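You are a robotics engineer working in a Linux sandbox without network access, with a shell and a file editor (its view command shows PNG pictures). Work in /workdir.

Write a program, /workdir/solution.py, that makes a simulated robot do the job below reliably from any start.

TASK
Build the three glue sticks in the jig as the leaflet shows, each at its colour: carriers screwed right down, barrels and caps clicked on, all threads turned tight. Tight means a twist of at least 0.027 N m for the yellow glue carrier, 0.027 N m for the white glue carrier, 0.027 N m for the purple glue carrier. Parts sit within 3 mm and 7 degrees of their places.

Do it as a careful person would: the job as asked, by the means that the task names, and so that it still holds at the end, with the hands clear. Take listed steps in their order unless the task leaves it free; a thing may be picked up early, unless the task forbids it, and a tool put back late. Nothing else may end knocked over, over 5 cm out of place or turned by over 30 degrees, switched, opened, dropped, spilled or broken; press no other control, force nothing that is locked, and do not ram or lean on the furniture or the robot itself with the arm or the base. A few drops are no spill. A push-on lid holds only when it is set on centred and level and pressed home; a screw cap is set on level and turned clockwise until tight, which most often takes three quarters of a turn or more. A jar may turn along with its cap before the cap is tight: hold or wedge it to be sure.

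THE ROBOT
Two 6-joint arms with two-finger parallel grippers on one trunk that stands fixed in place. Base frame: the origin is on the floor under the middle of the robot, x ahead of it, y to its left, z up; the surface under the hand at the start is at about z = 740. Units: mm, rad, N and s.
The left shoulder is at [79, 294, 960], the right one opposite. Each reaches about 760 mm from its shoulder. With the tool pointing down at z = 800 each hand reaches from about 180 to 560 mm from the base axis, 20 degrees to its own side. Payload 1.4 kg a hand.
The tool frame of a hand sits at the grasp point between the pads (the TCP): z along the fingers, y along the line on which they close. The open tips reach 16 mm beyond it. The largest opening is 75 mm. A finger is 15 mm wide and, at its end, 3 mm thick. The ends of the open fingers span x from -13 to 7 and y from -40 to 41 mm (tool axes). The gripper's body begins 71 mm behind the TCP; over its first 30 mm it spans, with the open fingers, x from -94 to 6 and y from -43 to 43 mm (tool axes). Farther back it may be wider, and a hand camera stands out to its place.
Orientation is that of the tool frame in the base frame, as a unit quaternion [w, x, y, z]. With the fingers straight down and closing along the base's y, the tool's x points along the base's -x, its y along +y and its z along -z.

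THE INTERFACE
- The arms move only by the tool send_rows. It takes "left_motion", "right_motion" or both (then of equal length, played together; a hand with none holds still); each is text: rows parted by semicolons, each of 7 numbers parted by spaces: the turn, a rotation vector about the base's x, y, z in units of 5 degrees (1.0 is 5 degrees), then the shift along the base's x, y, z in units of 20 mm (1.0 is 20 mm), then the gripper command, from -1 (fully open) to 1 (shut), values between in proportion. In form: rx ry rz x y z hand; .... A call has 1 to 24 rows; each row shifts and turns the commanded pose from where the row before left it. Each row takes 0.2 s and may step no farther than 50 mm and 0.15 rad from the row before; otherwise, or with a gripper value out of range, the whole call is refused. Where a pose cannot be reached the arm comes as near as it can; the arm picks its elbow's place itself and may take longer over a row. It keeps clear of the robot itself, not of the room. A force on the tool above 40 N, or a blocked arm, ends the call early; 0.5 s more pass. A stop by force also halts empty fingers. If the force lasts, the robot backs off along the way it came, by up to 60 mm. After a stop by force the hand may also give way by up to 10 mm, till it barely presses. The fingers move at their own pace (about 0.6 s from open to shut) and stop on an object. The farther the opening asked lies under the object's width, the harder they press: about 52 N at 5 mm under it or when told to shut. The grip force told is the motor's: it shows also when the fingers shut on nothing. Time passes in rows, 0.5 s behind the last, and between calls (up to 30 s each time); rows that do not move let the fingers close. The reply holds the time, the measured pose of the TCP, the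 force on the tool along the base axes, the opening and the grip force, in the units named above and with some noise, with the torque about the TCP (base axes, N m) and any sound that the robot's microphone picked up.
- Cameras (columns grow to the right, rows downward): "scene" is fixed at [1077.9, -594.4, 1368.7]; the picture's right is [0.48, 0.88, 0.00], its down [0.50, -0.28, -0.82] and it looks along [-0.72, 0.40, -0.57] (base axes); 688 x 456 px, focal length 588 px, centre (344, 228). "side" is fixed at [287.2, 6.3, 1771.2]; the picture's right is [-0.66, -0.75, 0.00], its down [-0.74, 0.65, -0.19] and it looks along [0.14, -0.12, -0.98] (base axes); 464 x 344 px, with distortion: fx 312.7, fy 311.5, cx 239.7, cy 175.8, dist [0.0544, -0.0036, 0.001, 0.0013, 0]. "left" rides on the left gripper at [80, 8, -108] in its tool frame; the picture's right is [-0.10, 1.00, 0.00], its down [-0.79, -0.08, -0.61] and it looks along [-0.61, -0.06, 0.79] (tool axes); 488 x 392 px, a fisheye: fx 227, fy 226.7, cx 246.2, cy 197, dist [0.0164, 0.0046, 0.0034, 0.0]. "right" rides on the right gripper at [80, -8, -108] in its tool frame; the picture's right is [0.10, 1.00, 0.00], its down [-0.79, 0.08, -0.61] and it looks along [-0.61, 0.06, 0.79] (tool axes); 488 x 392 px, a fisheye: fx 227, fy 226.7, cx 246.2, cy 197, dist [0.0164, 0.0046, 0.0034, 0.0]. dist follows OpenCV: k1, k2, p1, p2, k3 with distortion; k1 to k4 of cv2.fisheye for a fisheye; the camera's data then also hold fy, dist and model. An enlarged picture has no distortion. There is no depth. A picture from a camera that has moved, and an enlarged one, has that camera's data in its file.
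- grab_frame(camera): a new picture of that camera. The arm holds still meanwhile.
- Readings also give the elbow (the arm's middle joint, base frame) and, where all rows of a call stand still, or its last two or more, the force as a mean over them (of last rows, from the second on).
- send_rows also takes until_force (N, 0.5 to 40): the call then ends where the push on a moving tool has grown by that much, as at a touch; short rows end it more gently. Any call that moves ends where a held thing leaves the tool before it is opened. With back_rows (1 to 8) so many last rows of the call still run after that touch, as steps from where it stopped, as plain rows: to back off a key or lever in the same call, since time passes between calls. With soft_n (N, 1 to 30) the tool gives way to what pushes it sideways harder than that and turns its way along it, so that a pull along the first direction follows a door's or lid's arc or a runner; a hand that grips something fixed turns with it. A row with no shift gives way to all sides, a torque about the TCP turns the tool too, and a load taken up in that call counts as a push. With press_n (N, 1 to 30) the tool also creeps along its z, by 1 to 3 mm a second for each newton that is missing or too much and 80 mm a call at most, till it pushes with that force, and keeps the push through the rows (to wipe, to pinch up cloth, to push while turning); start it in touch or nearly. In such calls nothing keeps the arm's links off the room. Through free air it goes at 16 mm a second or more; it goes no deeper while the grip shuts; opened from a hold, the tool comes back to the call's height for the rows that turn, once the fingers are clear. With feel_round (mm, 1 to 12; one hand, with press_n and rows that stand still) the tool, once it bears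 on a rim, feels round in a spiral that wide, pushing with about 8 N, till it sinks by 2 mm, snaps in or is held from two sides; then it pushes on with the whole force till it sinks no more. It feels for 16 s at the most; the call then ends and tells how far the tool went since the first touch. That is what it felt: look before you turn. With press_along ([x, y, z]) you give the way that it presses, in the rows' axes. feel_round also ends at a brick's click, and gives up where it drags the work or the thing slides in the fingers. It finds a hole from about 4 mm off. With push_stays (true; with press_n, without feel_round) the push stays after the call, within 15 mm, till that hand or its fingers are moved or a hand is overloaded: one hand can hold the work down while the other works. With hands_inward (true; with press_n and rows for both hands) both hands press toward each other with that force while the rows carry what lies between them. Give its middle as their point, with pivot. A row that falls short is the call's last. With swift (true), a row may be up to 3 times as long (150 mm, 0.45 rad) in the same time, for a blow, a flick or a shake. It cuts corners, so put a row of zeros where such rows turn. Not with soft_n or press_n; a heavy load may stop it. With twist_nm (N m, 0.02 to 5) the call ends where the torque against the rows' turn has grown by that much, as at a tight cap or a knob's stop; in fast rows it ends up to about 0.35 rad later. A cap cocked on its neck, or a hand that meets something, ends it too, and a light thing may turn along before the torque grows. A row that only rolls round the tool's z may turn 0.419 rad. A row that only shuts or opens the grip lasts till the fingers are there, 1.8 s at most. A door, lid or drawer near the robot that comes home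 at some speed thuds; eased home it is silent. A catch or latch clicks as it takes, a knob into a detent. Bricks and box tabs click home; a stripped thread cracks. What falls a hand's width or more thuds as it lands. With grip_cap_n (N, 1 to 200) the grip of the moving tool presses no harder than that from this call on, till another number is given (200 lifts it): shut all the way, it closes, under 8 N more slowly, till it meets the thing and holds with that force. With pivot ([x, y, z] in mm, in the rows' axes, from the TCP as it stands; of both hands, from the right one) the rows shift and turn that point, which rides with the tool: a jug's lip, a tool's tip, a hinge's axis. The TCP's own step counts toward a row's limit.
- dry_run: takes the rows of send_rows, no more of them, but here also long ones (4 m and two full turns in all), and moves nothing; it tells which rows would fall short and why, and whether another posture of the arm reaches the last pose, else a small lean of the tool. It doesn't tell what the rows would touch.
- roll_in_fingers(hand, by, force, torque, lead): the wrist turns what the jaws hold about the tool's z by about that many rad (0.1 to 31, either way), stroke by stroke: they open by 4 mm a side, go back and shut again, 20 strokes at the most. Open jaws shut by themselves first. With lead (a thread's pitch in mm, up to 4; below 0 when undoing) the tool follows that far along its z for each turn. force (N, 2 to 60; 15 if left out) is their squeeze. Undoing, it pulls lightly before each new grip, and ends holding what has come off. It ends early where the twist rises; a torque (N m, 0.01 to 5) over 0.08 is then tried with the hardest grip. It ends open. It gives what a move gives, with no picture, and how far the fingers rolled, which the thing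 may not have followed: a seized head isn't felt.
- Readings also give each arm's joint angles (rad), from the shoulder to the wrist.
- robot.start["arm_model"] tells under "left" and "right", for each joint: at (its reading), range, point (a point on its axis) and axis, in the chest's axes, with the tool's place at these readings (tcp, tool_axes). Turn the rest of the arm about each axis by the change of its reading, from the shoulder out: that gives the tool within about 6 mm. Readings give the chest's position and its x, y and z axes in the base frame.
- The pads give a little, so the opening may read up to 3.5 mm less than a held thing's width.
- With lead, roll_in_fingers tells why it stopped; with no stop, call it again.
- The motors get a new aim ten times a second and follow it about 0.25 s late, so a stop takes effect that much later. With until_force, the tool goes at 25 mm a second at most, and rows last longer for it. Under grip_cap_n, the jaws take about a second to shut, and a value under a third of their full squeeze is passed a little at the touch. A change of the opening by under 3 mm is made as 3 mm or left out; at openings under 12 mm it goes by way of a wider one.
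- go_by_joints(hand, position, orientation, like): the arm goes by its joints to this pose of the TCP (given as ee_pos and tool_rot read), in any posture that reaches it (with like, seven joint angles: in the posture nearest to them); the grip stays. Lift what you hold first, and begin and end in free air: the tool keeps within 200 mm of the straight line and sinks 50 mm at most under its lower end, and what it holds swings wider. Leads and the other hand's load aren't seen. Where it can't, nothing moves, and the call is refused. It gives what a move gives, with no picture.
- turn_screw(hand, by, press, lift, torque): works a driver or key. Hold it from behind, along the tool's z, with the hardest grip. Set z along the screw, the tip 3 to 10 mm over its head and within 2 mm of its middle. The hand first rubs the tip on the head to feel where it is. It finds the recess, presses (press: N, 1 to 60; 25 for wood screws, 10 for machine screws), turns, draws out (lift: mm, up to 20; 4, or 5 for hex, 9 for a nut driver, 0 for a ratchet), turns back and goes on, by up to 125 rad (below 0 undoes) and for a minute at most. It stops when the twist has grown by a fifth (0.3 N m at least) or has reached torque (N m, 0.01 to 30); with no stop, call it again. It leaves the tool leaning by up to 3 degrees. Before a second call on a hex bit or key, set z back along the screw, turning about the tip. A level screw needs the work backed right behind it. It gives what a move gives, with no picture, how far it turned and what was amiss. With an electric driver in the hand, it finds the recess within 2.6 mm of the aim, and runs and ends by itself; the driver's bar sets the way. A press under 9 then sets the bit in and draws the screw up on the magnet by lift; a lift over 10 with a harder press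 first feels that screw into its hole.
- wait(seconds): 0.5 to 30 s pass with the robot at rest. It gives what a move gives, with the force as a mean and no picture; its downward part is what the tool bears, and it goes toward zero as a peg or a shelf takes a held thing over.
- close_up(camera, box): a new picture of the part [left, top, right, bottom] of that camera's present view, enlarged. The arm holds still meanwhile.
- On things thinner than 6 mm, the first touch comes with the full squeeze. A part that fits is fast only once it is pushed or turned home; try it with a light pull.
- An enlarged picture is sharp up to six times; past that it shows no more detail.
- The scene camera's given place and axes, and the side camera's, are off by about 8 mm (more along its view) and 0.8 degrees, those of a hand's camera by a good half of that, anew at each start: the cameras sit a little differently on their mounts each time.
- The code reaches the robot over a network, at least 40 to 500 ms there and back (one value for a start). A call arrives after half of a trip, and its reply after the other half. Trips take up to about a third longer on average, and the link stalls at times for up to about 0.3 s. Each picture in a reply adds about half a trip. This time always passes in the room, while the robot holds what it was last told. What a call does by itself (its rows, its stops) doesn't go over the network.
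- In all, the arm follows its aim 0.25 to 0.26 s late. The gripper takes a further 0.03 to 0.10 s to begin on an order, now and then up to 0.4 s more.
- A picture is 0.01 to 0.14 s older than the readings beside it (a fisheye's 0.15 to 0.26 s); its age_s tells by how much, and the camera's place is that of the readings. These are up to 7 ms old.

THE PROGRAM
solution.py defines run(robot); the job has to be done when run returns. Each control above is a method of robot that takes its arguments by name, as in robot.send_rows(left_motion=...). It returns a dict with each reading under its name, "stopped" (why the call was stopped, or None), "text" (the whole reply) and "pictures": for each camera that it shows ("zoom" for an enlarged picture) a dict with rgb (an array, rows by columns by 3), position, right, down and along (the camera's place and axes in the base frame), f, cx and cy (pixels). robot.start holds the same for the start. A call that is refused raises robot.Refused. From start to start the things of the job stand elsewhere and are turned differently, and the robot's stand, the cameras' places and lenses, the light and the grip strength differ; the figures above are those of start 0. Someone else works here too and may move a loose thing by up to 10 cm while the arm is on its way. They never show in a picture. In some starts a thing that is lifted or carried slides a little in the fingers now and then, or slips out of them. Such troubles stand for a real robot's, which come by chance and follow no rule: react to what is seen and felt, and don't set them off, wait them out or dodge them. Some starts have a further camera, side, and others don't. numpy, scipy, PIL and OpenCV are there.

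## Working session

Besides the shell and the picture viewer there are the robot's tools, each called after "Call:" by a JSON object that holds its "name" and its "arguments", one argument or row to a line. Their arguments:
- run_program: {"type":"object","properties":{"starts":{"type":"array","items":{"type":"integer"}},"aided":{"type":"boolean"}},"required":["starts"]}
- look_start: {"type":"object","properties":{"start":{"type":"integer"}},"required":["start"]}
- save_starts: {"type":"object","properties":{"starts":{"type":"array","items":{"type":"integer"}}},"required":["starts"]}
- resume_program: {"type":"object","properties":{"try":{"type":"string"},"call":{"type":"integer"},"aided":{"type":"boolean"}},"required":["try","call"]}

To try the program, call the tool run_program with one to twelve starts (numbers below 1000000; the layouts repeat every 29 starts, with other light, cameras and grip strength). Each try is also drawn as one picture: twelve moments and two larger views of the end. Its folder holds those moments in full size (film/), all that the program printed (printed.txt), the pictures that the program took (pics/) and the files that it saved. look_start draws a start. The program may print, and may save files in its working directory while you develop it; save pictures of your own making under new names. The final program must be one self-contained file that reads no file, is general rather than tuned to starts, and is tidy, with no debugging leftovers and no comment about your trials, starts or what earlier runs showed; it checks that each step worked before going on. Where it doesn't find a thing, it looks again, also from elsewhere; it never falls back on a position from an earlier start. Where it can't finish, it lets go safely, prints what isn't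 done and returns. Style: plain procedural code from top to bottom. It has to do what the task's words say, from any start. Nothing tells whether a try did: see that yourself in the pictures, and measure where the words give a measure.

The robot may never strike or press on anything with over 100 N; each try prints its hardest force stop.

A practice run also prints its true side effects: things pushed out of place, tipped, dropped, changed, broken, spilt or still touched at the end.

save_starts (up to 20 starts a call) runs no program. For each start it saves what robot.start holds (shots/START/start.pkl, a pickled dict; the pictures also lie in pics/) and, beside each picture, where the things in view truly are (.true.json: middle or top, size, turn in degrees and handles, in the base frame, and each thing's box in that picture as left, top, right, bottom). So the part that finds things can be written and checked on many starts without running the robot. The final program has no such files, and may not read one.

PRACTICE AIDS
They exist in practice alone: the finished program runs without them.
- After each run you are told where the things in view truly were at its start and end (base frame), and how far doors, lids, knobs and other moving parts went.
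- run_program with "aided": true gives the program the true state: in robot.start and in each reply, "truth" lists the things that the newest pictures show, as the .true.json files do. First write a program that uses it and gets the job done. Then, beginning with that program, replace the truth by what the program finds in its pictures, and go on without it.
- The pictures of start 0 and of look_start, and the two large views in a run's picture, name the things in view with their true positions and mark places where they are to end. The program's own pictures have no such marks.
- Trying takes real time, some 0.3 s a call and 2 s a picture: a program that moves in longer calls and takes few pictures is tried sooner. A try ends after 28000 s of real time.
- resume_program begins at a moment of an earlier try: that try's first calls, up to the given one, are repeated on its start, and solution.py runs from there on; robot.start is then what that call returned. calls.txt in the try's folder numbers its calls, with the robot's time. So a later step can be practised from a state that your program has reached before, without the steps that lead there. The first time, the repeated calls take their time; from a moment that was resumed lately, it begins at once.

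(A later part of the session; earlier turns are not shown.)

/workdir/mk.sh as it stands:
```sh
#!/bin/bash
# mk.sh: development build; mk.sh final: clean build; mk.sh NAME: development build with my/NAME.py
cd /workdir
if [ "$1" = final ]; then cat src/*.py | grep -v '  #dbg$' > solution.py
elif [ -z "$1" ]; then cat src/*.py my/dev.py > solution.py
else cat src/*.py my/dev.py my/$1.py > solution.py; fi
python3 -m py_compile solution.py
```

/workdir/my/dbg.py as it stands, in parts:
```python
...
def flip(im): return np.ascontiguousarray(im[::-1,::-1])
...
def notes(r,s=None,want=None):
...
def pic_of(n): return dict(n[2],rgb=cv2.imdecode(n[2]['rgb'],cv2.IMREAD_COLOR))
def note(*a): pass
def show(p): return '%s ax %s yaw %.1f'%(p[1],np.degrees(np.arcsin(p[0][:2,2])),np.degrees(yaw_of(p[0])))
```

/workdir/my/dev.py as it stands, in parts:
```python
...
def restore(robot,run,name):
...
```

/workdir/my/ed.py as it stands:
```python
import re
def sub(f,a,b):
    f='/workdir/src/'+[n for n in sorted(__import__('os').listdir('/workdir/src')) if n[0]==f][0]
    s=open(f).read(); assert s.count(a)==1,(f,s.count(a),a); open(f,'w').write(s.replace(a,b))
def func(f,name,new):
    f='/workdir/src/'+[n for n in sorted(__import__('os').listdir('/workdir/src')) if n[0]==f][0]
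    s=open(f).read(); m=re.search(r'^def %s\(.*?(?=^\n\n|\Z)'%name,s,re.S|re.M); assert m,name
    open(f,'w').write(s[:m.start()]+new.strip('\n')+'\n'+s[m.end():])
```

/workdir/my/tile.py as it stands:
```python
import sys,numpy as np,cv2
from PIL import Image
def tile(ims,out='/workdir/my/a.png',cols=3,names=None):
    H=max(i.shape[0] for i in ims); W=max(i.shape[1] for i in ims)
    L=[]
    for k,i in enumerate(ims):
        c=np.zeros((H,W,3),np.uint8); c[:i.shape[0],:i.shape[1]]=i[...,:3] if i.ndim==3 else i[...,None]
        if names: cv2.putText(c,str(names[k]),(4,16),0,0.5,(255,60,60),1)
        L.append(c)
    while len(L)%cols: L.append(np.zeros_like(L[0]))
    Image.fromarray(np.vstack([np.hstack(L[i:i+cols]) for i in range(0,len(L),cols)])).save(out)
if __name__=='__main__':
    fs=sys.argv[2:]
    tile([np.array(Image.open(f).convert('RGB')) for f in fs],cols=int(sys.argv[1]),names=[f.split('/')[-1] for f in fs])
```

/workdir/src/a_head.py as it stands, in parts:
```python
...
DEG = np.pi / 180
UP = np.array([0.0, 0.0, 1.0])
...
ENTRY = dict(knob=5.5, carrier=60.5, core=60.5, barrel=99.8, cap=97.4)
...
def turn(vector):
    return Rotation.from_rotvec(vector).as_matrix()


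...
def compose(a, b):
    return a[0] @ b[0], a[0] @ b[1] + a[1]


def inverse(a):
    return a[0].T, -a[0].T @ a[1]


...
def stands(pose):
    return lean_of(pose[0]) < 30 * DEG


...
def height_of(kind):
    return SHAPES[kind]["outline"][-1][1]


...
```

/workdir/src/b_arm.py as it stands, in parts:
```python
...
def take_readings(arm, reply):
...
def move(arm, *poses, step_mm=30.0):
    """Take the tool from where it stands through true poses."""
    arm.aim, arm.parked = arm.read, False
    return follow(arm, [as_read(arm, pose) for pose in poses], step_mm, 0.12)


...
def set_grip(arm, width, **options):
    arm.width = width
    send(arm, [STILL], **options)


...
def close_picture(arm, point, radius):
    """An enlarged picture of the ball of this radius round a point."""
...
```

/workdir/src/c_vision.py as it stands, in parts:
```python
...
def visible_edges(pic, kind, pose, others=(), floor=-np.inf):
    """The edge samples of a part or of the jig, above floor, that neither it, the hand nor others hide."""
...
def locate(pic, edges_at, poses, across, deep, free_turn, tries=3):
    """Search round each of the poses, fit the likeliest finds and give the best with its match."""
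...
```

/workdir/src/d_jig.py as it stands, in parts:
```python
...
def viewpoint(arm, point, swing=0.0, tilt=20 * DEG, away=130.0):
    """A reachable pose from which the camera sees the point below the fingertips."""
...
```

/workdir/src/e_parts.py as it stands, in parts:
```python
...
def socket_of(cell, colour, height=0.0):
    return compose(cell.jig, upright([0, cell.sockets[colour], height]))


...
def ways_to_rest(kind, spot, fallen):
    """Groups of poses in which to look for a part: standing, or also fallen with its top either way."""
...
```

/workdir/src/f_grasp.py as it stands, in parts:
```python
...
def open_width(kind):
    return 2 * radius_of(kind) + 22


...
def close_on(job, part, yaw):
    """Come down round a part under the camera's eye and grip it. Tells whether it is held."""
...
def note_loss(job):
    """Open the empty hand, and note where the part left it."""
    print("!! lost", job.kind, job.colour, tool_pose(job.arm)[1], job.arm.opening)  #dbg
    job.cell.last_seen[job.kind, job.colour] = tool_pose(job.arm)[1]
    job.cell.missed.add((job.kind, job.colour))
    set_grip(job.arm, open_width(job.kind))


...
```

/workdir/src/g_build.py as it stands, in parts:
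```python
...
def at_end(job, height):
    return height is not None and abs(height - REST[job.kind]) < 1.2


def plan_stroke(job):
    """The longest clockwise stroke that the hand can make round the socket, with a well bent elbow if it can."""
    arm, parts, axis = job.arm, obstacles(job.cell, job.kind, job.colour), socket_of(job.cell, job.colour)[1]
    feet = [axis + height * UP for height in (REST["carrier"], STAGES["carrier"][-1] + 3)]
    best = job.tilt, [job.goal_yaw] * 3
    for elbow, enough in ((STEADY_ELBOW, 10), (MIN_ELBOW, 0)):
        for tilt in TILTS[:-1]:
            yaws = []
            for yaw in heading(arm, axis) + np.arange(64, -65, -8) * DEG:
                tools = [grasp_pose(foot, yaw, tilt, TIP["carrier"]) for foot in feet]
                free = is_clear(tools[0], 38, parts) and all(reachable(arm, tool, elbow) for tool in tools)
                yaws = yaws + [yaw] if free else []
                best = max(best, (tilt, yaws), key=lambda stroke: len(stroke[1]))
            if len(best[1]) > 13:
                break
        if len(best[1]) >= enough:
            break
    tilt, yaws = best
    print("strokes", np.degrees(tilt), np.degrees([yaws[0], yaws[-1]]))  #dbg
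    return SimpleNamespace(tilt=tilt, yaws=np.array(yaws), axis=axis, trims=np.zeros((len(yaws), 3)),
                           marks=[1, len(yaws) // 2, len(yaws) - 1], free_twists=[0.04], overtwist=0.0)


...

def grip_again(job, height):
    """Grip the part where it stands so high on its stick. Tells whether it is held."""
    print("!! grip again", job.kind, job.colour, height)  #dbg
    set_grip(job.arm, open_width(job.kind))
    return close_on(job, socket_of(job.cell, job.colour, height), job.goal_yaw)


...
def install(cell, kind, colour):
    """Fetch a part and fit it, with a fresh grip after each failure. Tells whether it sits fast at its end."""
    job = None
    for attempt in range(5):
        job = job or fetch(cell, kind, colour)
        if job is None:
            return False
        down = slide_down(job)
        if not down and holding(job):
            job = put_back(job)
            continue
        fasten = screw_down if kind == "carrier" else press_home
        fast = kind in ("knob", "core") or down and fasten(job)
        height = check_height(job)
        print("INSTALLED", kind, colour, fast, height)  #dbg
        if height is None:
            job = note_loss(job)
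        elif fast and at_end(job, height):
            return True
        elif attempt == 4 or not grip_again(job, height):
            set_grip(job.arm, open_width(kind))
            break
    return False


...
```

```bash
cd /workdir && awk -F'[[ ]+' '$2>=100 && $2<=120' runs/051_start223/calls_full.txt | cut -c1-150; echo; awk -F'[[ ]+' '$2>=100 && $2<=122' runs/051_start228/calls_full.txt | cut -c1-150; sed -n 108,120p runs/051_start223/calls.txt
```

```text
  [101 136s] send_rows l {} [372.1, -61.0, 882.6] F [-2.5, 2.9, -1.3] T [-0.01, 0.0, 0.02] op 25.9 23.6  
  [103 138s] send_rows l {} [370.9, -58.0, 783.6] F [-2.0, 3.1, 1.0] T [0.02, 0.03, 0.03] op 25.9 23.1  
  [104 140s] send_rows l {} [370.6, -58.6, 777.1] F [-0.2, 0.0, 1.4] T [0.04, 0.0, -0.01] op 25.9 23.8  
  [105 141s] send_rows l {} [370.7, -58.4, 775.0] F [-0.4, -0.6, 0.4] T [0.05, -0.02, 0.03] op 25.9 23.8  
  [106 142s] send_rows l {} [370.3, -58.4, 773.1] F [-1.3, 2.3, 0.6] T [0.04, -0.02, 0.01] op 25.9 24.1  
  [107 144s] send_rows l {} [369.9, -58.6, 771.2] F [-0.2, 1.1, 1.8] T [0.02, -0.02, 0.06] op 25.9 23.8  
  [108 145s] send_rows l {} [370.1, -58.3, 769.2] F [0.9, -0.1, 1.3] T [0.01, -0.01, 0.02] op 25.9 23.3  
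  [109 146s] send_rows l {} [370.4, -57.9, 767.6] F [-2.2, 2.3, 1.7] T [-0.01, -0.05, 0.04] op 25.9 24.1  
  [110 147s] send_rows l {} [370.2, -57.9, 767.2] F [-1.4, 1.7, 5.1] T [0.02, -0.01, -0.03] op 25.9 23.6  
  [111 148s] send_rows l {} [370.0, -58.2, 767.5] F [-2.7, 1.8, 3.2] T [0.03, 0.0, -0.01] op 25.9 23.1  
  [112 150s] send_rows l {} [370.3, -57.7, 766.4] F [-2.2, 2.1, 1.0] T [0.03, -0.01, 0.02] op 40.8 0.0  
  [113 151s] send_rows l {} [370.7, -57.7, 774.2] F [0.6, -0.8, -1.4] T [0.02, -0.02, 0.01] op 40.8 0.0  
  [114 153s] send_rows l {} [366.6, -52.9, 808.3] F [1.8, -2.0, -0.7] T [-0.01, -0.01, 0.02] op 40.8 0.1  
  [115 158s] send_rows l {} [204.8, 516.9, 994.6] F [-0.3, 1.6, 1.3] T [-0.02, 0.02, -0.07] op 40.8 0.0  
  [116 160s] send_rows l {} [189.5, 574.7, 1002.0] F [-0.2, -1.9, -0.5] T [0.08, -0.06, -0.01] op 40.8 0.0  
  [117 165s] send_rows r {} [366.1, -51.2, 868.2] F [-2.1, -1.2, -0.6] T [-0.01, -0.02, -0.02] op 49.0 0.1  
  [119 166s] send_rows r {} [365.2, -50.1, 831.1] F [0.2, -0.2, 1.0] T [-0.02, 0.02, -0.04] op 49.0 0.1  

  [101 123s] send_rows r {} [513.5, -124.7, 874.7] F [4.9, 1.9, 0.1] T [0.01, 0.02, 0.05] op 25.7 21.4  
  [103 125s] send_rows r {} [518.9, -123.9, 794.6] F [0.0, 1.2, 1.7] T [0.01, 0.07, 0.03] op 25.7 21.7  
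  [104 126s] send_rows r {} [518.9, -123.9, 794.6] F [0.5, 0.0, 2.3] T [0.01, 0.05, 0.02] op 30.8 0.0  
  [105 127s] send_rows r {} [518.9, -123.9, 794.5] F [0.3, -0.6, -0.4] T [-0.02, 0.06, 0.01] op 30.8 0.0  
  [106 130s] send_rows r {} [519.4, -124.5, 794.2] F [1.1, 0.1, 1.4] T [-0.02, 0.08, -0.02] op 5.1 27.2  
  [107 131s] send_rows r {} [519.4, -124.7, 794.2] F [0.5, -0.2, 1.1] T [0.03, 0.02, 0.0] op 41.0 0.1  
  [108 132s] send_rows r {} [518.4, -124.7, 801.2] F [0.3, -0.4, -1.0] T [0.02, -0.05, -0.01] op 41.0 0.1  
  [110 134s] send_rows r {} [509.5, -124.0, 833.4] F [3.8, 1.9, -0.8] T [0.02, -0.01, 0.02] op 41.0 0.0  
  [112 135s] send_rows r {} [509.8, -124.0, 833.6] F [-0.2, 0.5, -0.8] T [0.0, 0.0, 0.01] op 49.1 0.0  
  [113 138s] send_rows r {} [411.1, -157.5, 1062.9] F [1.7, 0.4, 1.6] T [-0.01, -0.01, -0.03] op 74.9 0.0  
108 144.8 s send_rows
109 146.0 s send_rows
110 147.3 s send_rows
111 148.5 s send_rows
112 149.5 s send_rows
113 151.0 s send_rows
114 152.6 s send_rows
115 158.1 s send_rows
116 159.7 s send_rows
117 164.8 s send_rows
118 164.9 s close_up
119 166.4 s send_rows
120 166.6 s close_up
```

```bash
cd /workdir && awk -F'[[ ]+' '$2>=124 && $2<=140' runs/051_start223/calls_full.txt | cut -c1-150; cat > my/r5.py <<'E'
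def body(robot):
    run_name='051_start228' if robot.start['right_ee_pos'][0]>480 else '051_start223'
    cell=restore(robot,run_name,'knob_yellow')
    for arm in (cell.right,cell.left): take_readings(arm,robot.start); arm.aim=arm.read; arm.width=arm.opening
    arm=cell.right
    pic=close_picture(arm,socket_of(cell,'yellow',25)[1],60)
    note('x','knob',pic,socket_of(cell,'yellow'),0)
    print([t for t in robot.reply.get('truth',[]) if 'yellow twist' in t['name']])
    move(arm,viewpoint(arm,socket_of(cell,'yellow')[1],-25*DEG,30*DEG,120))
    pic=close_picture(arm,socket_of(cell,'yellow',25)[1],60)
    note('x','knob',pic,socket_of(cell,'yellow'),0)
E
./mk.sh r5
```

```text
  [124 173s] send_rows r {'grip_cap_n': 25} [366.8, -49.1, 767.5] F [-0.4, -0.1, 0.4] T [-0.01, -0.01, 0.0] op 25.9 23.8  
  [125 174s] send_rows r {} [366.8, -49.1, 767.5] F [0.2, -1.2, 0.7] T [0.0, -0.03, 0.01] op 25.9 23.5  
  [126 176s] send_rows r {} [366.5, -49.7, 786.3] F [0.2, 1.1, -1.0] T [-0.01, -0.03, 0.0] op 25.9 23.1  
  [128 179s] send_rows r {} [466.5, -17.4, 881.9] F [-0.8, 0.1, 0.0] T [-0.03, -0.02, -0.03] op 25.9 23.7  
  [130 182s] send_rows r {} [466.4, -16.9, 800.3] F [-0.2, -0.1, 1.2] T [0.0, -0.01, -0.02] op 25.9 23.2  
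  [131 183s] send_rows r {} [466.5, -15.9, 799.8] F [1.9, 1.1, -1.1] T [-0.02, -0.03, -0.01] op 31.0 0.0  
  [132 184s] send_rows r {} [466.5, -15.9, 799.6] F [-0.7, -0.5, -0.1] T [0.02, 0.01, -0.01] op 31.0 0.0  
  [133 187s] send_rows r {} [465.6, -17.5, 800.4] F [2.5, 2.1, 2.4] T [-0.09, 0.08, 0.0] op 5.8 25.3  
  [134 188s] send_rows r {} [465.8, -17.6, 798.0] F [-3.6, -2.2, -0.7] T [0.0, -0.05, 0.02] op 40.8 0.1  
  [135 189s] send_rows r {} [468.0, -15.8, 808.6] F [-1.5, -0.1, -0.6] T [-0.02, -0.03, 0.02] op 40.8 0.1  
  [137 191s] send_rows r {} [462.2, -21.7, 840.4] F [1.4, 0.4, -2.3] T [-0.02, -0.03, 0.0] op 40.8 0.0  
  [139 193s] send_rows r {} [462.4, -21.6, 841.3] F [0.2, -0.6, -0.9] T [0.02, -0.01, 0.01] op 48.7 0.0  
  [140 196s] send_rows r {} [394.1, -67.4, 1054.7] F [-0.1, -0.8, -0.7] T [0.01, 0.02, 0.02] op 74.6 0.0  
```

Call:
{"name": "resume_program", "arguments": {
  "try": "051_start228",
  "call": 112,
  "aided": true
}}

```text
start 228: the program ran to its end; ended at 137 s after 3 calls; force stops 0; side effects: none; picture: runs/052_start228/film.png
truly, at the start (base frame, mm): yellow twist knob middle [476.0, 83.0, 774.0], turned -64.0 degrees; yellow glue core middle [581.0, 51.0, 778.0], turned -64.0 degrees; white twist knob middle [509.0, 16.0, 774.0], turned -64.0 degrees; white glue core middle [515.0, 186.0, 778.0], turned -64.0 degrees; purple twist knob middle [443.0, 150.0, 774.0], turned -64.0 degrees; purple glue core middle [548.0, 118.0, 778.0], turned -64.0 degrees; yellow glue carrier middle [437.0, -19.0, 750.0], turned -64.0 degrees; yellow stick barrel middle [583.0, -522.0, 786.0], turned -93.0 degrees; yellow sample cap middle [465.0, -591.0, 758.0], turned -93.0 degrees; white glue carrier middle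 [404.0, 48.0, 750.0], turned -64.0 degrees; white stick barrel middle [587.0, -447.0, 786.0], turned -93.0 degrees; white sample cap middle [473.0, -441.0, 758.0], turned -93.0 degrees; purple glue carrier middle [371.0, 115.0, 750.0], turned -64.0 degrees; purple stick barrel middle [580.0, -597.0, 786.0], turned -93.0 degrees; purple sample cap middle [469.0, -516.0, 758.0], turned -93.0 degrees; kitting tray middle [476.0, 83.0, 745.0], turned -64.0 degrees
truly, at the end (base frame, mm): yellow twist knob middle [506.0, -120.0, 789.0], turned -80.0 degrees; yellow glue core middle [581.0, 51.0, 778.0], turned -64.0 degrees; white twist knob middle [520.0, -200.0, 783.0], turned -90.0 degrees; white glue core middle [515.0, 186.0, 778.0], turned -64.0 degrees; purple twist knob middle [443.0, 150.0, 774.0], turned -64.0 degrees; purple glue core middle [548.0, 118.0, 778.0], turned -64.0 degrees; yellow glue carrier middle [437.0, -19.0, 750.0], turned -64.0 degrees; yellow stick barrel middle [583.0, -522.0, 786.0], turned -93.0 degrees; yellow sample cap middle [465.0, -591.0, 758.0], turned -93.0 degrees; white glue carrier middle [404.0, 48.0, 750.0], turned -64.0 degrees; white stick barrel middle [587.0, -447.0, 786.0], turned -93.0 degrees; white sample cap middle [473.0, -441.0, 758.0], turned -93.0 degrees; purple glue carrier middle [371.0, 115.0, 750.0], turned -64.0 degrees; purple stick barrel middle [580.0, -597.0, 786.0], turned -93.0 degrees; purple sample cap middle [469.0, -516.0, 758.0], turned -93.0 degrees; kitting tray middle [476.0, 83.0, 745.0], turned -64.0 degrees
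```

Call:
{"name": "resume_program", "arguments": {
  "try": "051_start223",
  "call": 139,
  "aided": true
}}

```text
start 223: the program ran to its end; ended at 196 s after 3 calls; force stops 0; side effects: none; picture: runs/053_start223/film.png
truly, at the start (base frame, mm): yellow twist knob middle [412.0, 205.0, 774.0], turned -97.0 degrees; yellow glue core middle [482.0, 120.0, 778.0], turned -97.0 degrees; white twist knob middle [402.0, 131.0, 774.0], turned -97.0 degrees; white glue core middle [501.0, 269.0, 778.0], turned -97.0 degrees; purple twist knob middle [422.0, 279.0, 774.0], turned -97.0 degrees; purple glue core middle [491.0, 195.0, 778.0], turned -97.0 degrees; yellow glue carrier middle [323.0, 141.0, 750.0], turned -97.0 degrees; yellow stick barrel middle [468.0, -376.0, 786.0], turned -90.0 degrees; yellow sample cap middle [353.0, -451.0, 758.0], turned -90.0 degrees; white glue carrier middle [333.0, 215.0, 750.0], turned -97.0 degrees; white stick barrel middle [468.0, -301.0, 786.0], turned -90.0 degrees; white sample cap middle [353.0, -301.0, 758.0], turned -90.0 degrees; purple glue carrier middle [342.0, 290.0, 750.0], turned -97.0 degrees; purple stick barrel middle [468.0, -451.0, 786.0], turned -90.0 degrees; purple sample cap middle [353.0, -376.0, 758.0], turned -90.0 degrees; kitting tray middle [408.0, -376.0, 745.0], turned -90.0 degrees
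truly, at the end (base frame, mm): yellow twist knob middle [475.0, -13.0, 785.0], turned -66.0 degrees; yellow glue core middle [482.0, 120.0, 778.0], turned -97.0 degrees; white twist knob middle [469.0, -100.0, 783.0], turned -150.0 degrees; white glue core middle [501.0, 269.0, 778.0], turned -97.0 degrees; purple twist knob middle [422.0, 279.0, 774.0], turned -97.0 degrees; purple glue core middle [491.0, 195.0, 778.0], turned -97.0 degrees; yellow glue carrier middle [323.0, 141.0, 750.0], turned -97.0 degrees; yellow stick barrel middle [468.0, -376.0, 786.0], turned -90.0 degrees; yellow sample cap middle [353.0, -451.0, 758.0], turned -90.0 degrees; white glue carrier middle [333.0, 215.0, 750.0], turned -97.0 degrees; white stick barrel middle [468.0, -301.0, 786.0], turned -90.0 degrees; white sample cap middle [353.0, -301.0, 758.0], turned -90.0 degrees; purple glue carrier middle [342.0, 290.0, 750.0], turned -97.0 degrees; purple stick barrel middle [468.0, -451.0, 786.0], turned -90.0 degrees; purple sample cap middle [353.0, -376.0, 758.0], turned -90.0 degrees; kitting tray middle [412.0, 205.0, 745.0], turned -97.0 degrees
```

```bash
cd /workdir && cat runs/052_*/out.txt runs/053_*/out.txt | cut -c1-300; cd my && python3 -c "
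from dbg import *
ims=[pic_of(n)['rgb'] for r in (52,53) for n in notes(r)]
ims=[cv2.resize(flip(i),(400,400)) for i in ims]
cv2.imwrite('a.png',np.hstack(ims)[:,:,::-1])"
```

```text
#0 [{'name': 'yellow twist knob', 'centre': [506.0, -120.0, 789.0], 'size': [27.0, 31.0, 61.0], 'yaw': -80.0, 'tilt': 0, 'foot_top_z': [758.0, 819.0]}]
#1 END real 2 cpu 1 sim 137 calls 3
#0 [{'name': 'yellow twist knob', 'centre': [475.0, -13.0, 785.0], 'size': [27.0, 31.0, 61.0], 'yaw': -66.0, 'tilt': 23, 'foot_top_z': [749.0, 821.0]}]
#1 END real 3 cpu 1 sim 196 calls 3
```

View /workdir/my/a.png

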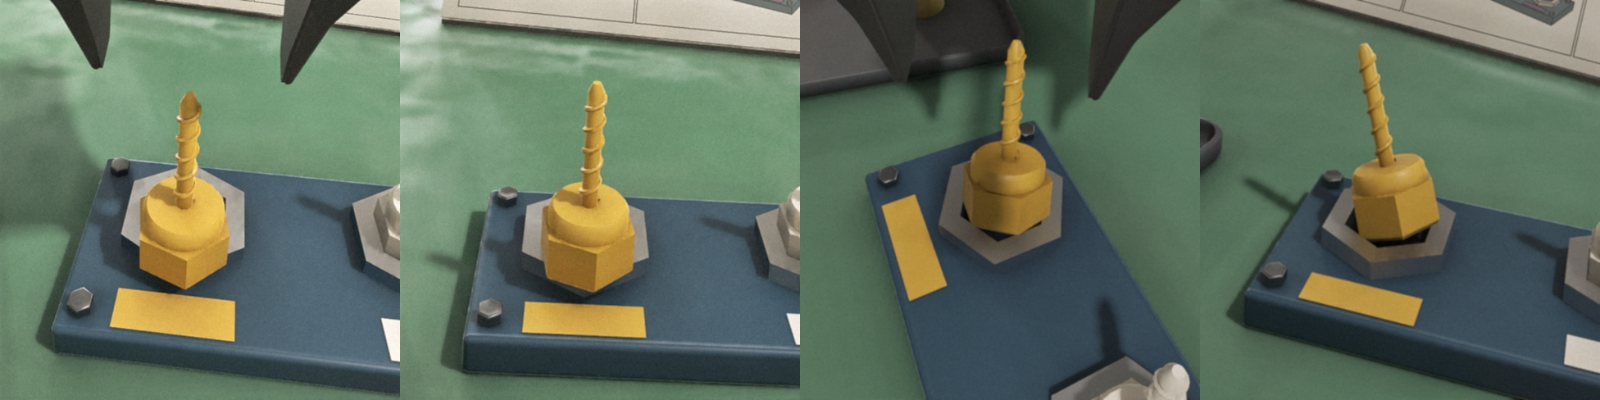

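```bash
cd /workdir && cat > my/x.py <<'E'
from ed import *
sub('g','''def plan_stroke(job):''','''def perched_pose(job):
    """The pose of a free part that has landed askew on its entry, or None."""
    kind, foot = job.kind, socket_of(job.cell, job.colour, ENTRY[job.kind] - 2)[1]
    pic = close_picture(job.arm, foot + height_of(kind) / 2 * UP, height_of(kind) / 2 + 35)
    leans = [0 * UP] + [turn(a * DEG * UP) @ [lean * DEG, 0, 0] for lean in (12, 24) for a in range(0, 360, 30)]
    poses = [(turn(lean) @ R, foot) for lean in leans for R, _ in ways_to_rest(kind, foot, False)[0]]
    pose, match = locate(pic, lambda at: visible_edges(pic, kind, at), poses, 18, 5, 0.15, 12)
    note("perched", kind, pic, pose, match)  #dbg
    print("  perched", kind, show(compose(inverse(socket_of(job.cell, job.colour)), pose)), "%.2f" % match)  #dbg
    return pose if match > 0.6 and stands(pose) and abs(pose[1] - foot)[2] < 12 else None


def plan_stroke(job):''')
func('g','grip_again','''
def grip_again(job, pose):
    """Grip the part where it sits on its stick. Tells whether it is held."""
    print("!! grip again", job.kind, job.colour, show(pose))  #dbg
    set_grip(job.arm, open_width(job.kind))
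    return close_on(job, pose, job.goal_yaw)
''')
sub('g','''        if height is None:
            job = note_loss(job)
        elif fast and at_end(job, height):
            return True
        elif attempt == 4 or not grip_again(job, height):
''','''        if fast and at_end(job, height):
            return True
        pose = perched_pose(job) if height is None else socket_of(cell, colour, height)
        if pose is None:
            job = note_loss(job)
        elif attempt == 4 or not grip_again(job, pose):
''')
E
cd my && python3 x.py && cat > t10.py <<'E'
from dbg import *
for r in (52,53):
  for n in notes(r):
    pic=pic_of(n); kind='knob'; foot=n[3][1]+(ENTRY[kind]-2)*UP; t=time.time()
    leans = [0 * UP] + [turn(a * DEG * UP) @ [lean * DEG, 0, 0] for lean in (12, 24) for a in range(0, 360, 30)]
    poses = [(turn(lean) @ R, foot) for lean in leans for R, _ in ways_to_rest(kind, foot, False)[0]]
    pose, match = locate(pic, lambda at: visible_edges(pic, kind, at), poses, 18, 5, 0.15, 12)
    print(r,show(compose(inverse(n[3]),pose)),match,time.time()-t)
E
python3 t10.py
```

```text
52 [-13.83   3.11   5.61] ax [-0.31 -0.06] yaw 9.9 0.7839506172839507 1.1700387001037598
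52 [-13.62   3.07   6.01] ax [-0.26 -0.13] yaw 9.8 0.7975460122699386 0.9094090461730957
53 [ 0.74 -1.1   7.04] ax [10.8  18.93] yaw 21.2 0.754601226993865 0.8348400592803955
53 [ 1.23 -0.99  8.61] ax [11.01 18.71] yaw 21.1 0.8795180722891566 0.7814369201660156
```

```bash
cd /workdir && ls && cat mk.sh && wc -l src/*.py && ls my && ls runs 2>/dev/null | tail -20
```

```text
__pycache__
mk.sh
my
pics
runs
shots
solution.py
src
start0
#!/bin/bash
# mk.sh: development build; mk.sh final: clean build; mk.sh NAME: development build with my/NAME.py
cd /workdir
if [ "$1" = final ]; then cat src/*.py | grep -v '  #dbg$' > solution.py
elif [ -z "$1" ]; then cat src/*.py my/dev.py > solution.py
else cat src/*.py my/dev.py my/$1.py > solution.py; fi
python3 -m py_compile solution.py
  168 src/a_head.py
  219 src/b_arm.py
  244 src/c_vision.py
   99 src/d_jig.py
  157 src/e_parts.py
  277 src/f_grasp.py
  387 src/g_build.py
 1551 total
a.png
b.png
base.py
cal2.py
cam.py
cast.npy
cast.py
cast2.py
cast3.py
cast4.py
cast5.py
cast6.py
cast7.pkl
cast7.py
cast8.py
dbg.py
dev.py
dist.py
dist2.py
e1.py
e10.py
e11.py
e12.py
e13.py
e14.py
e15.py
e16.py
e17.py
e18.py
e2.py
e3.py
e4.py
e5.py
e6.py
e7.py
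e8.py
e9.py
e_drop.py
e_h2.py
e_h3.py
e_h4.py
e_hunt.py
ed.py
f1.py
f2.py
f3.py
f4.py
f5.py
f6.py
fing.pkl
fit0.py
fs.py
jigcal.py
k1.py
kcal.py
kin.py
lay.py
lay2.py
lg.sh
logs.py
m1.py
pl.py
pl0.txt
pl1.txt
pl55.txt
pl70.txt
r1.py
r2.py
r3.py
r4.py
r5.py
reach.py
sf2.py
shapecal.py
shapefit.py
sheet.py
sheet_scene_0.png
sheet_scene_12.png
sheet_scene_24.png
sm.py
src_31
src_37
src_39
src_41
src_44
src_50
src_old
st.py
t1.py
t10.py
t11.py
t12.py
t2.py
t3.py
t4.py
t5.py
t6.py
t7.py
t8.py
t9.py
tile.py
v2.py
vn.py
x.py
050_start214
050_start216
050_start221
050_start222
050_start223
050_start224
050_start225
050_start226
050_start227
050_start228
050_start229
050_start230
051_start222
051_start223
051_start225
051_start227
051_start228
051_start229
052_start228
053_start223
```

```bash
cd /workdir && cat src/g_build.py
```

```text
# ---------------------------------------------------------------- fitting the parts

def stack_picture(job, height):
    """A picture of a socket and a part so high over it, with the jig found anew in it; or None."""
    cell, top = job.cell, height + min(height_of(job.kind), 70)
    pic = close_picture(job.arm, socket_of(cell, job.colour, top / 2 - 8)[1], top / 2 + 26)
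    edges = visible_edges(pic, "jig", cell.jig, stacked(cell) + [(job.kind, socket_of(cell, job.colour, height))])
    guess = upright(cell.jig[1], yaw_of(cell.jig[0]))
    jig, match = locate(pic, lambda _: edges, [guess], 7, 7, 0.005)
    if match < 0.82:
        wider = locate(pic, lambda _: edges, [guess, cell.surveyed_jig], 16, 16, 0.005, 7)
        jig, match = max((jig, match), wider, key=lambda find: find[1])
    note("stack", "jig", pic, jig, match)  #dbg
    job.jig_match = match  #dbg
    if match < 0.6:
        return None
    cell.jig = jig
    return pic


def sight(job):
    """See where the held part is, counted from its socket. Tells whether it could."""
    cell = job.cell
    height = compose(tool_pose(job.arm), job.held)[1][2] - socket_of(cell, job.colour)[1][2]
    pic = stack_picture(job, height) if holding(job) else None
    part = pic and held_pose(job, pic, socket_of(cell, job.colour, SOCKET_DEPTH)[1][2] - 0.3)
    if part:
        job.place = compose(inverse(socket_of(cell, job.colour)), part)
        print("  sight", job.place[1], "lean", np.degrees(job.place[0][:2, 2]), "yaw %.1f" % np.degrees(wrap(yaw_of(job.place[0]), 60 * DEG)), "m %.2f %.2f" % (job.jig_match, job.match), "held", job.held[1], "F", job.arm.force)  #dbg
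    return bool(part)


def steer(job, point):
    """Step the held part from where it was seen to a point over its socket, upright and in line with it."""
    R = job.place[0] if lean_of(job.place[0]) < 0.8 * DEG else aligned(job.place[0])
    if job.kind == "knob":
        R = turn(-wrap(yaw_of(R), 60 * DEG) * UP) @ R
    socket = socket_of(job.cell, job.colour)
    now, goal = (compose(socket, compose(part, inverse(job.held))) for part in (job.place, (R, np.array(point))))
    return send(job.arm, rows_between(now, goal, 4, 0.04) + [STILL] * 2) and sight(job)


def wiggle(job):
    """Circle a little, so that a part that is caught on an edge finds its way."""
    spin = 2 * DEG if job.kind == "knob" else 0.0
    poses = [upright([0, 0, 0])]
    poses += [upright([r * np.cos(a), r * np.sin(a), 0], spin * np.sin(1.5 * a))
              for r, a in zip(np.linspace(1, 3.5, 16), np.arange(16) * np.pi / 4)]
    rows = [rows_between(a, b, 10, 1)[0] for a, b in zip(poses, poses[1:] + poses[:1])]
    return send(job.arm, rows + [STILL] * 2) and sight(job)


def line_up(job, aside):
    """Glide down to just over the part's entry, with every step toward the socket's axis."""
    entry, close = ENTRY[job.kind], 0.35 if job.kind in ("knob", "cap") else 0.9
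    if job.place[1][2] < entry + 1 and not steer(job, [*job.place[1][:2], entry + 9]):
        return False
    for attempt in range(4):
        for gap in (9, 5.5, 2.5):
            if (gap == 9 or job.place[1][2] > entry + gap + 1) and not steer(job, [*aside, entry + gap]):
                return False
        if np.linalg.norm(job.place[1][:2] - aside) < close * (1.3 + attempt / 2):
            break
    return True


def slide_to(job, point):
    """Lower the held part to a point; if it stays short, step again and wiggle. Tells whether it is still seen."""
    for attempt in range(3):
        if job.place[1][2] < point[2] + 2.2:
            break
        blocked = attempt == 2 or attempt == 1 and job.arm.force[2] > 3
        if not (wiggle(job) if blocked else steer(job, point)):
            return False
        if blocked:
            break
    return True


def slide_down(job):
    """Slide the held part down by its stages; where it catches, lift it and try again."""
    stages = STAGES[job.kind]
    for aside in ([0, 0], [0, 0], [0.7, 0], [-0.7, 0], [0, 0.6], [0, -0.6], [1.5, 0], [-1.5, 0]):
        if not sight(job):
            return False
        started = job.place[1][2] < stages[0] + 2.2 and np.hypot(*job.place[1][:2]) < 4
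        if not started and not line_up(job, aside):
            return False
        for stage in stages:
            if not slide_to(job, [*aside, stage]):
                return False
            if job.place[1][2] > stage + 2.2:
                print("caught", job.kind, job.place[1])  #dbg
                nudge(job.arm, (job.place[1][2] - stage + 5) * UP)
                break
        else:
            return True
    return False


def pushing(arm, pose, lever, force):
    """The aim at which the soft joints push straight down from a pose with this force, lever mm from the tool."""
    joints = solve_joints(arm, pose)[0]
    reached, slopes = forward(arm, joints)
    torques = slopes.T @ np.r_[-force * UP, np.cross(lever, -force * UP)]
    return compose(compose(forward(arm, joints + torques / JOINT_STIFFNESS)[0], inverse(reached)), pose)


def press_home(job):
    """Push harder and harder, keeping the stick upright. Tells whether the part snapped or took the hardest push."""
    arm, unloaded_jig = job.arm, job.cell.jig
    arm.aim = anchor = arm.read
    arm.heard, home = "", False
    lever = arm.read[0] @ job.held[1]

    def aim_for(force):
        return pushing(arm, (anchor[0], np.r_[anchor[1][:2], arm.read[1][2]]), lever, force)

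    for force in range(3, 46, 3):
        anchor = shifted(anchor, -0.5 * (job.place[1] + 25 * job.place[0][:, 2]) * [1, 1, 0])
        ran = follow(arm, [aim_for(force)], 4, 0.03, 4)
        home = "snap" in arm.heard or arm.force[2] > HARDEST_PUSH or not ran and force > 25
        if home or not ran or not sight(job) or np.hypot(*job.place[1][:2]) > 8:
            break
    print("pressed", force, arm.force[2], arm.heard)  #dbg
    if not ran:
        force = arm.force[2]
        arm.aim = aim_for(force)
    for share in (0.5, 0.1, 0, 0):
        follow(arm, [aim_for(share * force)], 4, 0.03)
    job.cell.jig = unloaded_jig
    return home


def stack_height(job, expected):
    """How high the free part stands on its socket's axis, or None if it is not there."""
    kind = job.kind
    pic = stack_picture(job, expected)
    if pic is None:
        return None
    socket = socket_of(job.cell, job.colour)
    heights = np.arange(REST[kind] - 2, max(expected + 8, STAGES[kind][-1] + 3), 2.0)
    pose, match = locate(pic, lambda at: visible_edges(pic, kind, at, floor=socket[1][2] + SOCKET_DEPTH),
                         [shifted(socket, height * UP) for height in heights], 1, 0, 0.01, 5)
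    R, p = compose(inverse(socket), pose)
    note("free", kind, pic, pose, match)  #dbg
    print("  free", kind, p, "lean", np.degrees(R[:2, 2]), "m %.2f %.2f" % (job.jig_match, match))  #dbg
    return p[2] if match > 0.45 and np.hypot(*p[:2]) < 3 and lean_of(R) < 5 * DEG else None


def check_height(job):
    """Let go and see how high the part stands, from farther off too if it is not at its end; None if it is gone."""
    let_go(job)
    height = stack_height(job, job.place[1][2])
    if not at_end(job, height):
        back_off(job.arm)
        height = stack_height(job, job.place[1][2]) or height
    return height


def at_end(job, height):
    return height is not None and abs(height - REST[job.kind]) < 1.2


def perched_pose(job):
    """The pose of a free part that has landed askew on its entry, or None."""
    kind, foot = job.kind, socket_of(job.cell, job.colour, ENTRY[job.kind] - 2)[1]
    pic = close_picture(job.arm, foot + height_of(kind) / 2 * UP, height_of(kind) / 2 + 35)
    leans = [0 * UP] + [turn(a * DEG * UP) @ [lean * DEG, 0, 0] for lean in (12, 24) for a in range(0, 360, 30)]
    poses = [(turn(lean) @ R, foot) for lean in leans for R, _ in ways_to_rest(kind, foot, False)[0]]
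    pose, match = locate(pic, lambda at: visible_edges(pic, kind, at), poses, 18, 5, 0.15, 12)
    note("perched", kind, pic, pose, match)  #dbg
    print("  perched", kind, show(compose(inverse(socket_of(job.cell, job.colour)), pose)), "%.2f" % match)  #dbg
    return pose if match > 0.6 and stands(pose) and abs(pose[1] - foot)[2] < 12 else None


def plan_stroke(job):
    """The longest clockwise stroke that the hand can make round the socket, with a well bent elbow if it can."""
    arm, parts, axis = job.arm, obstacles(job.cell, job.kind, job.colour), socket_of(job.cell, job.colour)[1]
    feet = [axis + height * UP for height in (REST["carrier"], STAGES["carrier"][-1] + 3)]
    best = job.tilt, [job.goal_yaw] * 3
    for elbow, enough in ((STEADY_ELBOW, 10), (MIN_ELBOW, 0)):
        for tilt in TILTS[:-1]:
            yaws = []
            for yaw in heading(arm, axis) + np.arange(64, -65, -8) * DEG:
                tools = [grasp_pose(foot, yaw, tilt, TIP["carrier"]) for foot in feet]
                free = is_clear(tools[0], 38, parts) and all(reachable(arm, tool, elbow) for tool in tools)
                yaws = yaws + [yaw] if free else []
                best = max(best, (tilt, yaws), key=lambda stroke: len(stroke[1]))
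            if len(best[1]) > 13:
                break
        if len(best[1]) >= enough:
            break
    tilt, yaws = best
    print("strokes", np.degrees(tilt), np.degrees([yaws[0], yaws[-1]]))  #dbg
    return SimpleNamespace(tilt=tilt, yaws=np.array(yaws), axis=axis, trims=np.zeros((len(yaws), 3)),
                           marks=[1, len(yaws) // 2, len(yaws) - 1], free_twists=[0.04], overtwist=0.0)


def stroke_pose(stroke, step, foot):
    return grasp_pose(foot, stroke.yaws[step], stroke.tilt, TIP["carrier"] - 0.5)


def swing(arm, stroke, steps, heights, step_turn, force=0.0):
    """Lead the hand through these steps of the stroke, each for a carrier at its height, bearing down on it."""
    poses = [as_read(arm, stroke_pose(stroke, step, stroke.axis + heights[step] * UP)) for step in steps]
    aims = [shifted(pushing(arm, pose, 12 * pose[0][:, 2], force), trim) for pose, trim in zip(poses, stroke.trims[steps])]
    return follow(arm, aims, 8, step_turn)


def stroke_miss(job, stroke, step, height):
    """How far the hand is from its place at this step, by the jig as it was last seen."""
    foot = compose(tool_pose(job.arm), inverse(stroke_pose(stroke, step, np.zeros(3))))[1]
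    return foot - socket_of(job.cell, job.colour, height)[1]


def stroke_heights(stroke, height):
    """How the thread takes the carrier down from this height in the course of a stroke."""
    return np.maximum(height - THREAD_PITCH * (stroke.yaws[1] - stroke.yaws) / (2 * np.pi), REST["carrier"])


def rehearse(job, stroke, height):
    """Make a stroke with open fingers, and trim its path by what the camera sees."""
    heights = stroke_heights(stroke, height)
    for start, end, share in zip(stroke.marks, stroke.marks[1:], np.eye(3)[1:]):
        swing(job.arm, stroke, range(start + 1, end + 1), heights, 0.075)
        if stack_picture(job, height):
            miss = stroke_miss(job, stroke, end, heights[end])
            print("  rehearse", end, miss)  #dbg
            stroke.trims -= np.outer(np.interp(range(len(heights)), stroke.marks, share), miss)


def felt_tight(stroke):
    """Whether the twists at the bottom have together passed the tight one by more than the joints' friction can."""
    return stroke.overtwist > 0.07


def make_stroke(job, stroke, height):
    """Turn the carrier by one stroke in a light grip, or till it feels tight. Gives its height then."""
    arm, heights = job.arm, stroke_heights(stroke, height)
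    set_grip(arm, 0, grip_cap_n=9)
    for start, end in zip(stroke.marks, stroke.marks[1:]):
        swing(arm, stroke, range(start + 1, end + 1), heights, 0.075, 2.0)
        if heights[end] > REST["carrier"] + 1.2:
            stroke.free_twists.append(arm.twist)
        else:
            stroke.overtwist += max(arm.twist - np.median(stroke.free_twists) - TIGHT_TWIST, 0)
            print("  twist %.2f free %.2f sum %.2f h %.1f from %.1f" % (arm.twist, np.median(stroke.free_twists), stroke.overtwist, heights[end], height))  #dbg
        if felt_tight(stroke):
            break
    set_grip(arm, 38)
    return heights[end]


def screw_down(job):
    """Turn the carrier down stroke by stroke, till it feels tight at the bottom or has slipped there in the grip."""
    arm, stroke, height = job.arm, plan_stroke(job), min(job.place[1][2], STAGES["carrier"][-1] + 2)
    step, sweep = abs(stroke.yaws - job.goal_yaw).argmin(), stroke.yaws[1] - stroke.yaws[-1]
    turned = past_bottom = 0.0
    rehearsals, top = 0, height
    set_grip(arm, 38)
    arm.aim = arm.read
    for count in range(70):
        swing(arm, stroke, [*range(step, -1, -1), 1], np.full(len(stroke.yaws), height), 0.149)
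        aimed, height, step = height, stack_height(job, height), stroke.marks[-1]
        if height is None or turned > 720 * DEG and top - height < 2:
            return False
        miss = stroke_miss(job, stroke, 1, aimed)
        print("  start", miss)  #dbg
        stroke.trims -= 0.8 * miss
        ready = np.linalg.norm(miss + (aimed - height) * UP) < 1.5 + 0.5 * rehearsals
        if count == 0 or not ready:
            rehearsals += 1
            rehearse(job, stroke, height)
            continue
        turned, past_bottom = turned + sweep, past_bottom + sweep * (height < REST["carrier"] + 1.2)
        height = make_stroke(job, stroke, height)
        job.place = upright(height * UP)
        if felt_tight(stroke) or past_bottom > 150 * DEG:
            return True
    return False


def grip_again(job, pose):
    """Grip the part where it sits on its stick. Tells whether it is held."""
    print("!! grip again", job.kind, job.colour, show(pose))  #dbg
    set_grip(job.arm, open_width(job.kind))
    return close_on(job, pose, job.goal_yaw)


def fetch(cell, kind, colour):
    """Take a part and carry it to its socket with the right hand. Gives that job, or None."""
    for _ in range(8):
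        if (kind, colour) not in cell.loose and not search(cell, kind, colour):
            return None
        job = (plan_fetch if stands(cell.loose[kind, colour]) else plan_righting)(cell, kind, colour)
        if job is None:
            print("!! no plan")  #dbg
            return None
        print("== plan", kind, colour, job.arm.side, np.degrees([job.tilt, job.yaw, job.goal_yaw, job.goal_tilt]), job.goal[1], "t", job.arm.robot.last["time_s"])  #dbg
        if not take(job):
            continue
        nudge(job.arm, 20 * UP, 7)
        seen, axes = see_held(job), tool_axes(job.goal_yaw, job.goal_tilt)
        if not holding(job):
            note_loss(job)
        elif not seen:
            print("!! unseen in hand")  #dbg
            set_down(job, job.origin, tool_axes(job.yaw, job.tilt))
        elif not job.into_jig:
            set_down(job, job.goal, axes)
        else:
            carry(job, job.goal, axes, ENTRY[kind] - REST[kind] + 14)
            return job
    return None


def install(cell, kind, colour):
    """Fetch a part and fit it, with a fresh grip after each failure. Tells whether it sits fast at its end."""
    job = None
    for attempt in range(5):
        job = job or fetch(cell, kind, colour)
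        if job is None:
            return False
        down = slide_down(job)
        if not down and holding(job):
            job = put_back(job)
            continue
        fasten = screw_down if kind == "carrier" else press_home
        fast = kind in ("knob", "core") or down and fasten(job)
        height = check_height(job)
        print("INSTALLED", kind, colour, fast, height)  #dbg
        if fast and at_end(job, height):
            return True
        pose = perched_pose(job) if height is None else socket_of(cell, colour, height)
        if pose is None:
            job = note_loss(job)
        elif attempt == 4 or not grip_again(job, pose):
            set_grip(job.arm, open_width(kind))
            break
    return False


# ---------------------------------------------------------------- the job

def set_up(robot, right, left):
    """Calibrate both arms on the jig, read its labels and survey both sides of it. Gives the cell, or None."""
    park(left)
    jig = calibrate(right, blue_plate(robot.start["pictures"]["scene"]))
    sockets = jig and read_labels(right, jig)
    if not sockets:
        return None
    cell = SimpleNamespace(right=right, left=left, jig=jig, surveyed_jig=jig, sockets=sockets, loose={}, weights={},
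                           last_seen={}, missed=set(), vacated=[], built={colour: [] for colour in COLOURS})
    take_turn(cell, left)
    jig_from_left = calibrate(left, jig[1])
    if jig_from_left:
        left.frame = compose(jig, inverse(jig_from_left))
    for side in (-1, 1):
        survey(cell, jig[1] + [-20, 280 * side, 0])
    return cell


def build(cell):
    """Do the leaflet's steps in their order, within each step the nearest part first."""
    for step, kind in enumerate(KINDS):
        for colour in sorted(COLOURS, key=lambda c: distance(cell.right, cell.loose.get((kind, c), cell.jig)[1])):
            if len(cell.built[colour]) == step:
                checkpoint(kind + "_" + colour, cell)  #dbg
                if install(cell, kind, colour):
                    cell.built[colour].append(kind)


def run(robot):
    right, left = make_arm(robot, "right"), make_arm(robot, "left")
    cell = set_up(robot, right, left)
    if cell:
        build(cell)
        build(cell)
    park(left)
    park(right)
    for colour in COLOURS:
        missing = [kind for kind in KINDS if not cell or kind not in cell.built[colour]]
        if missing:
            print("Not done on the %s stick: %s." % (colour, ", ".join(missing)))
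```

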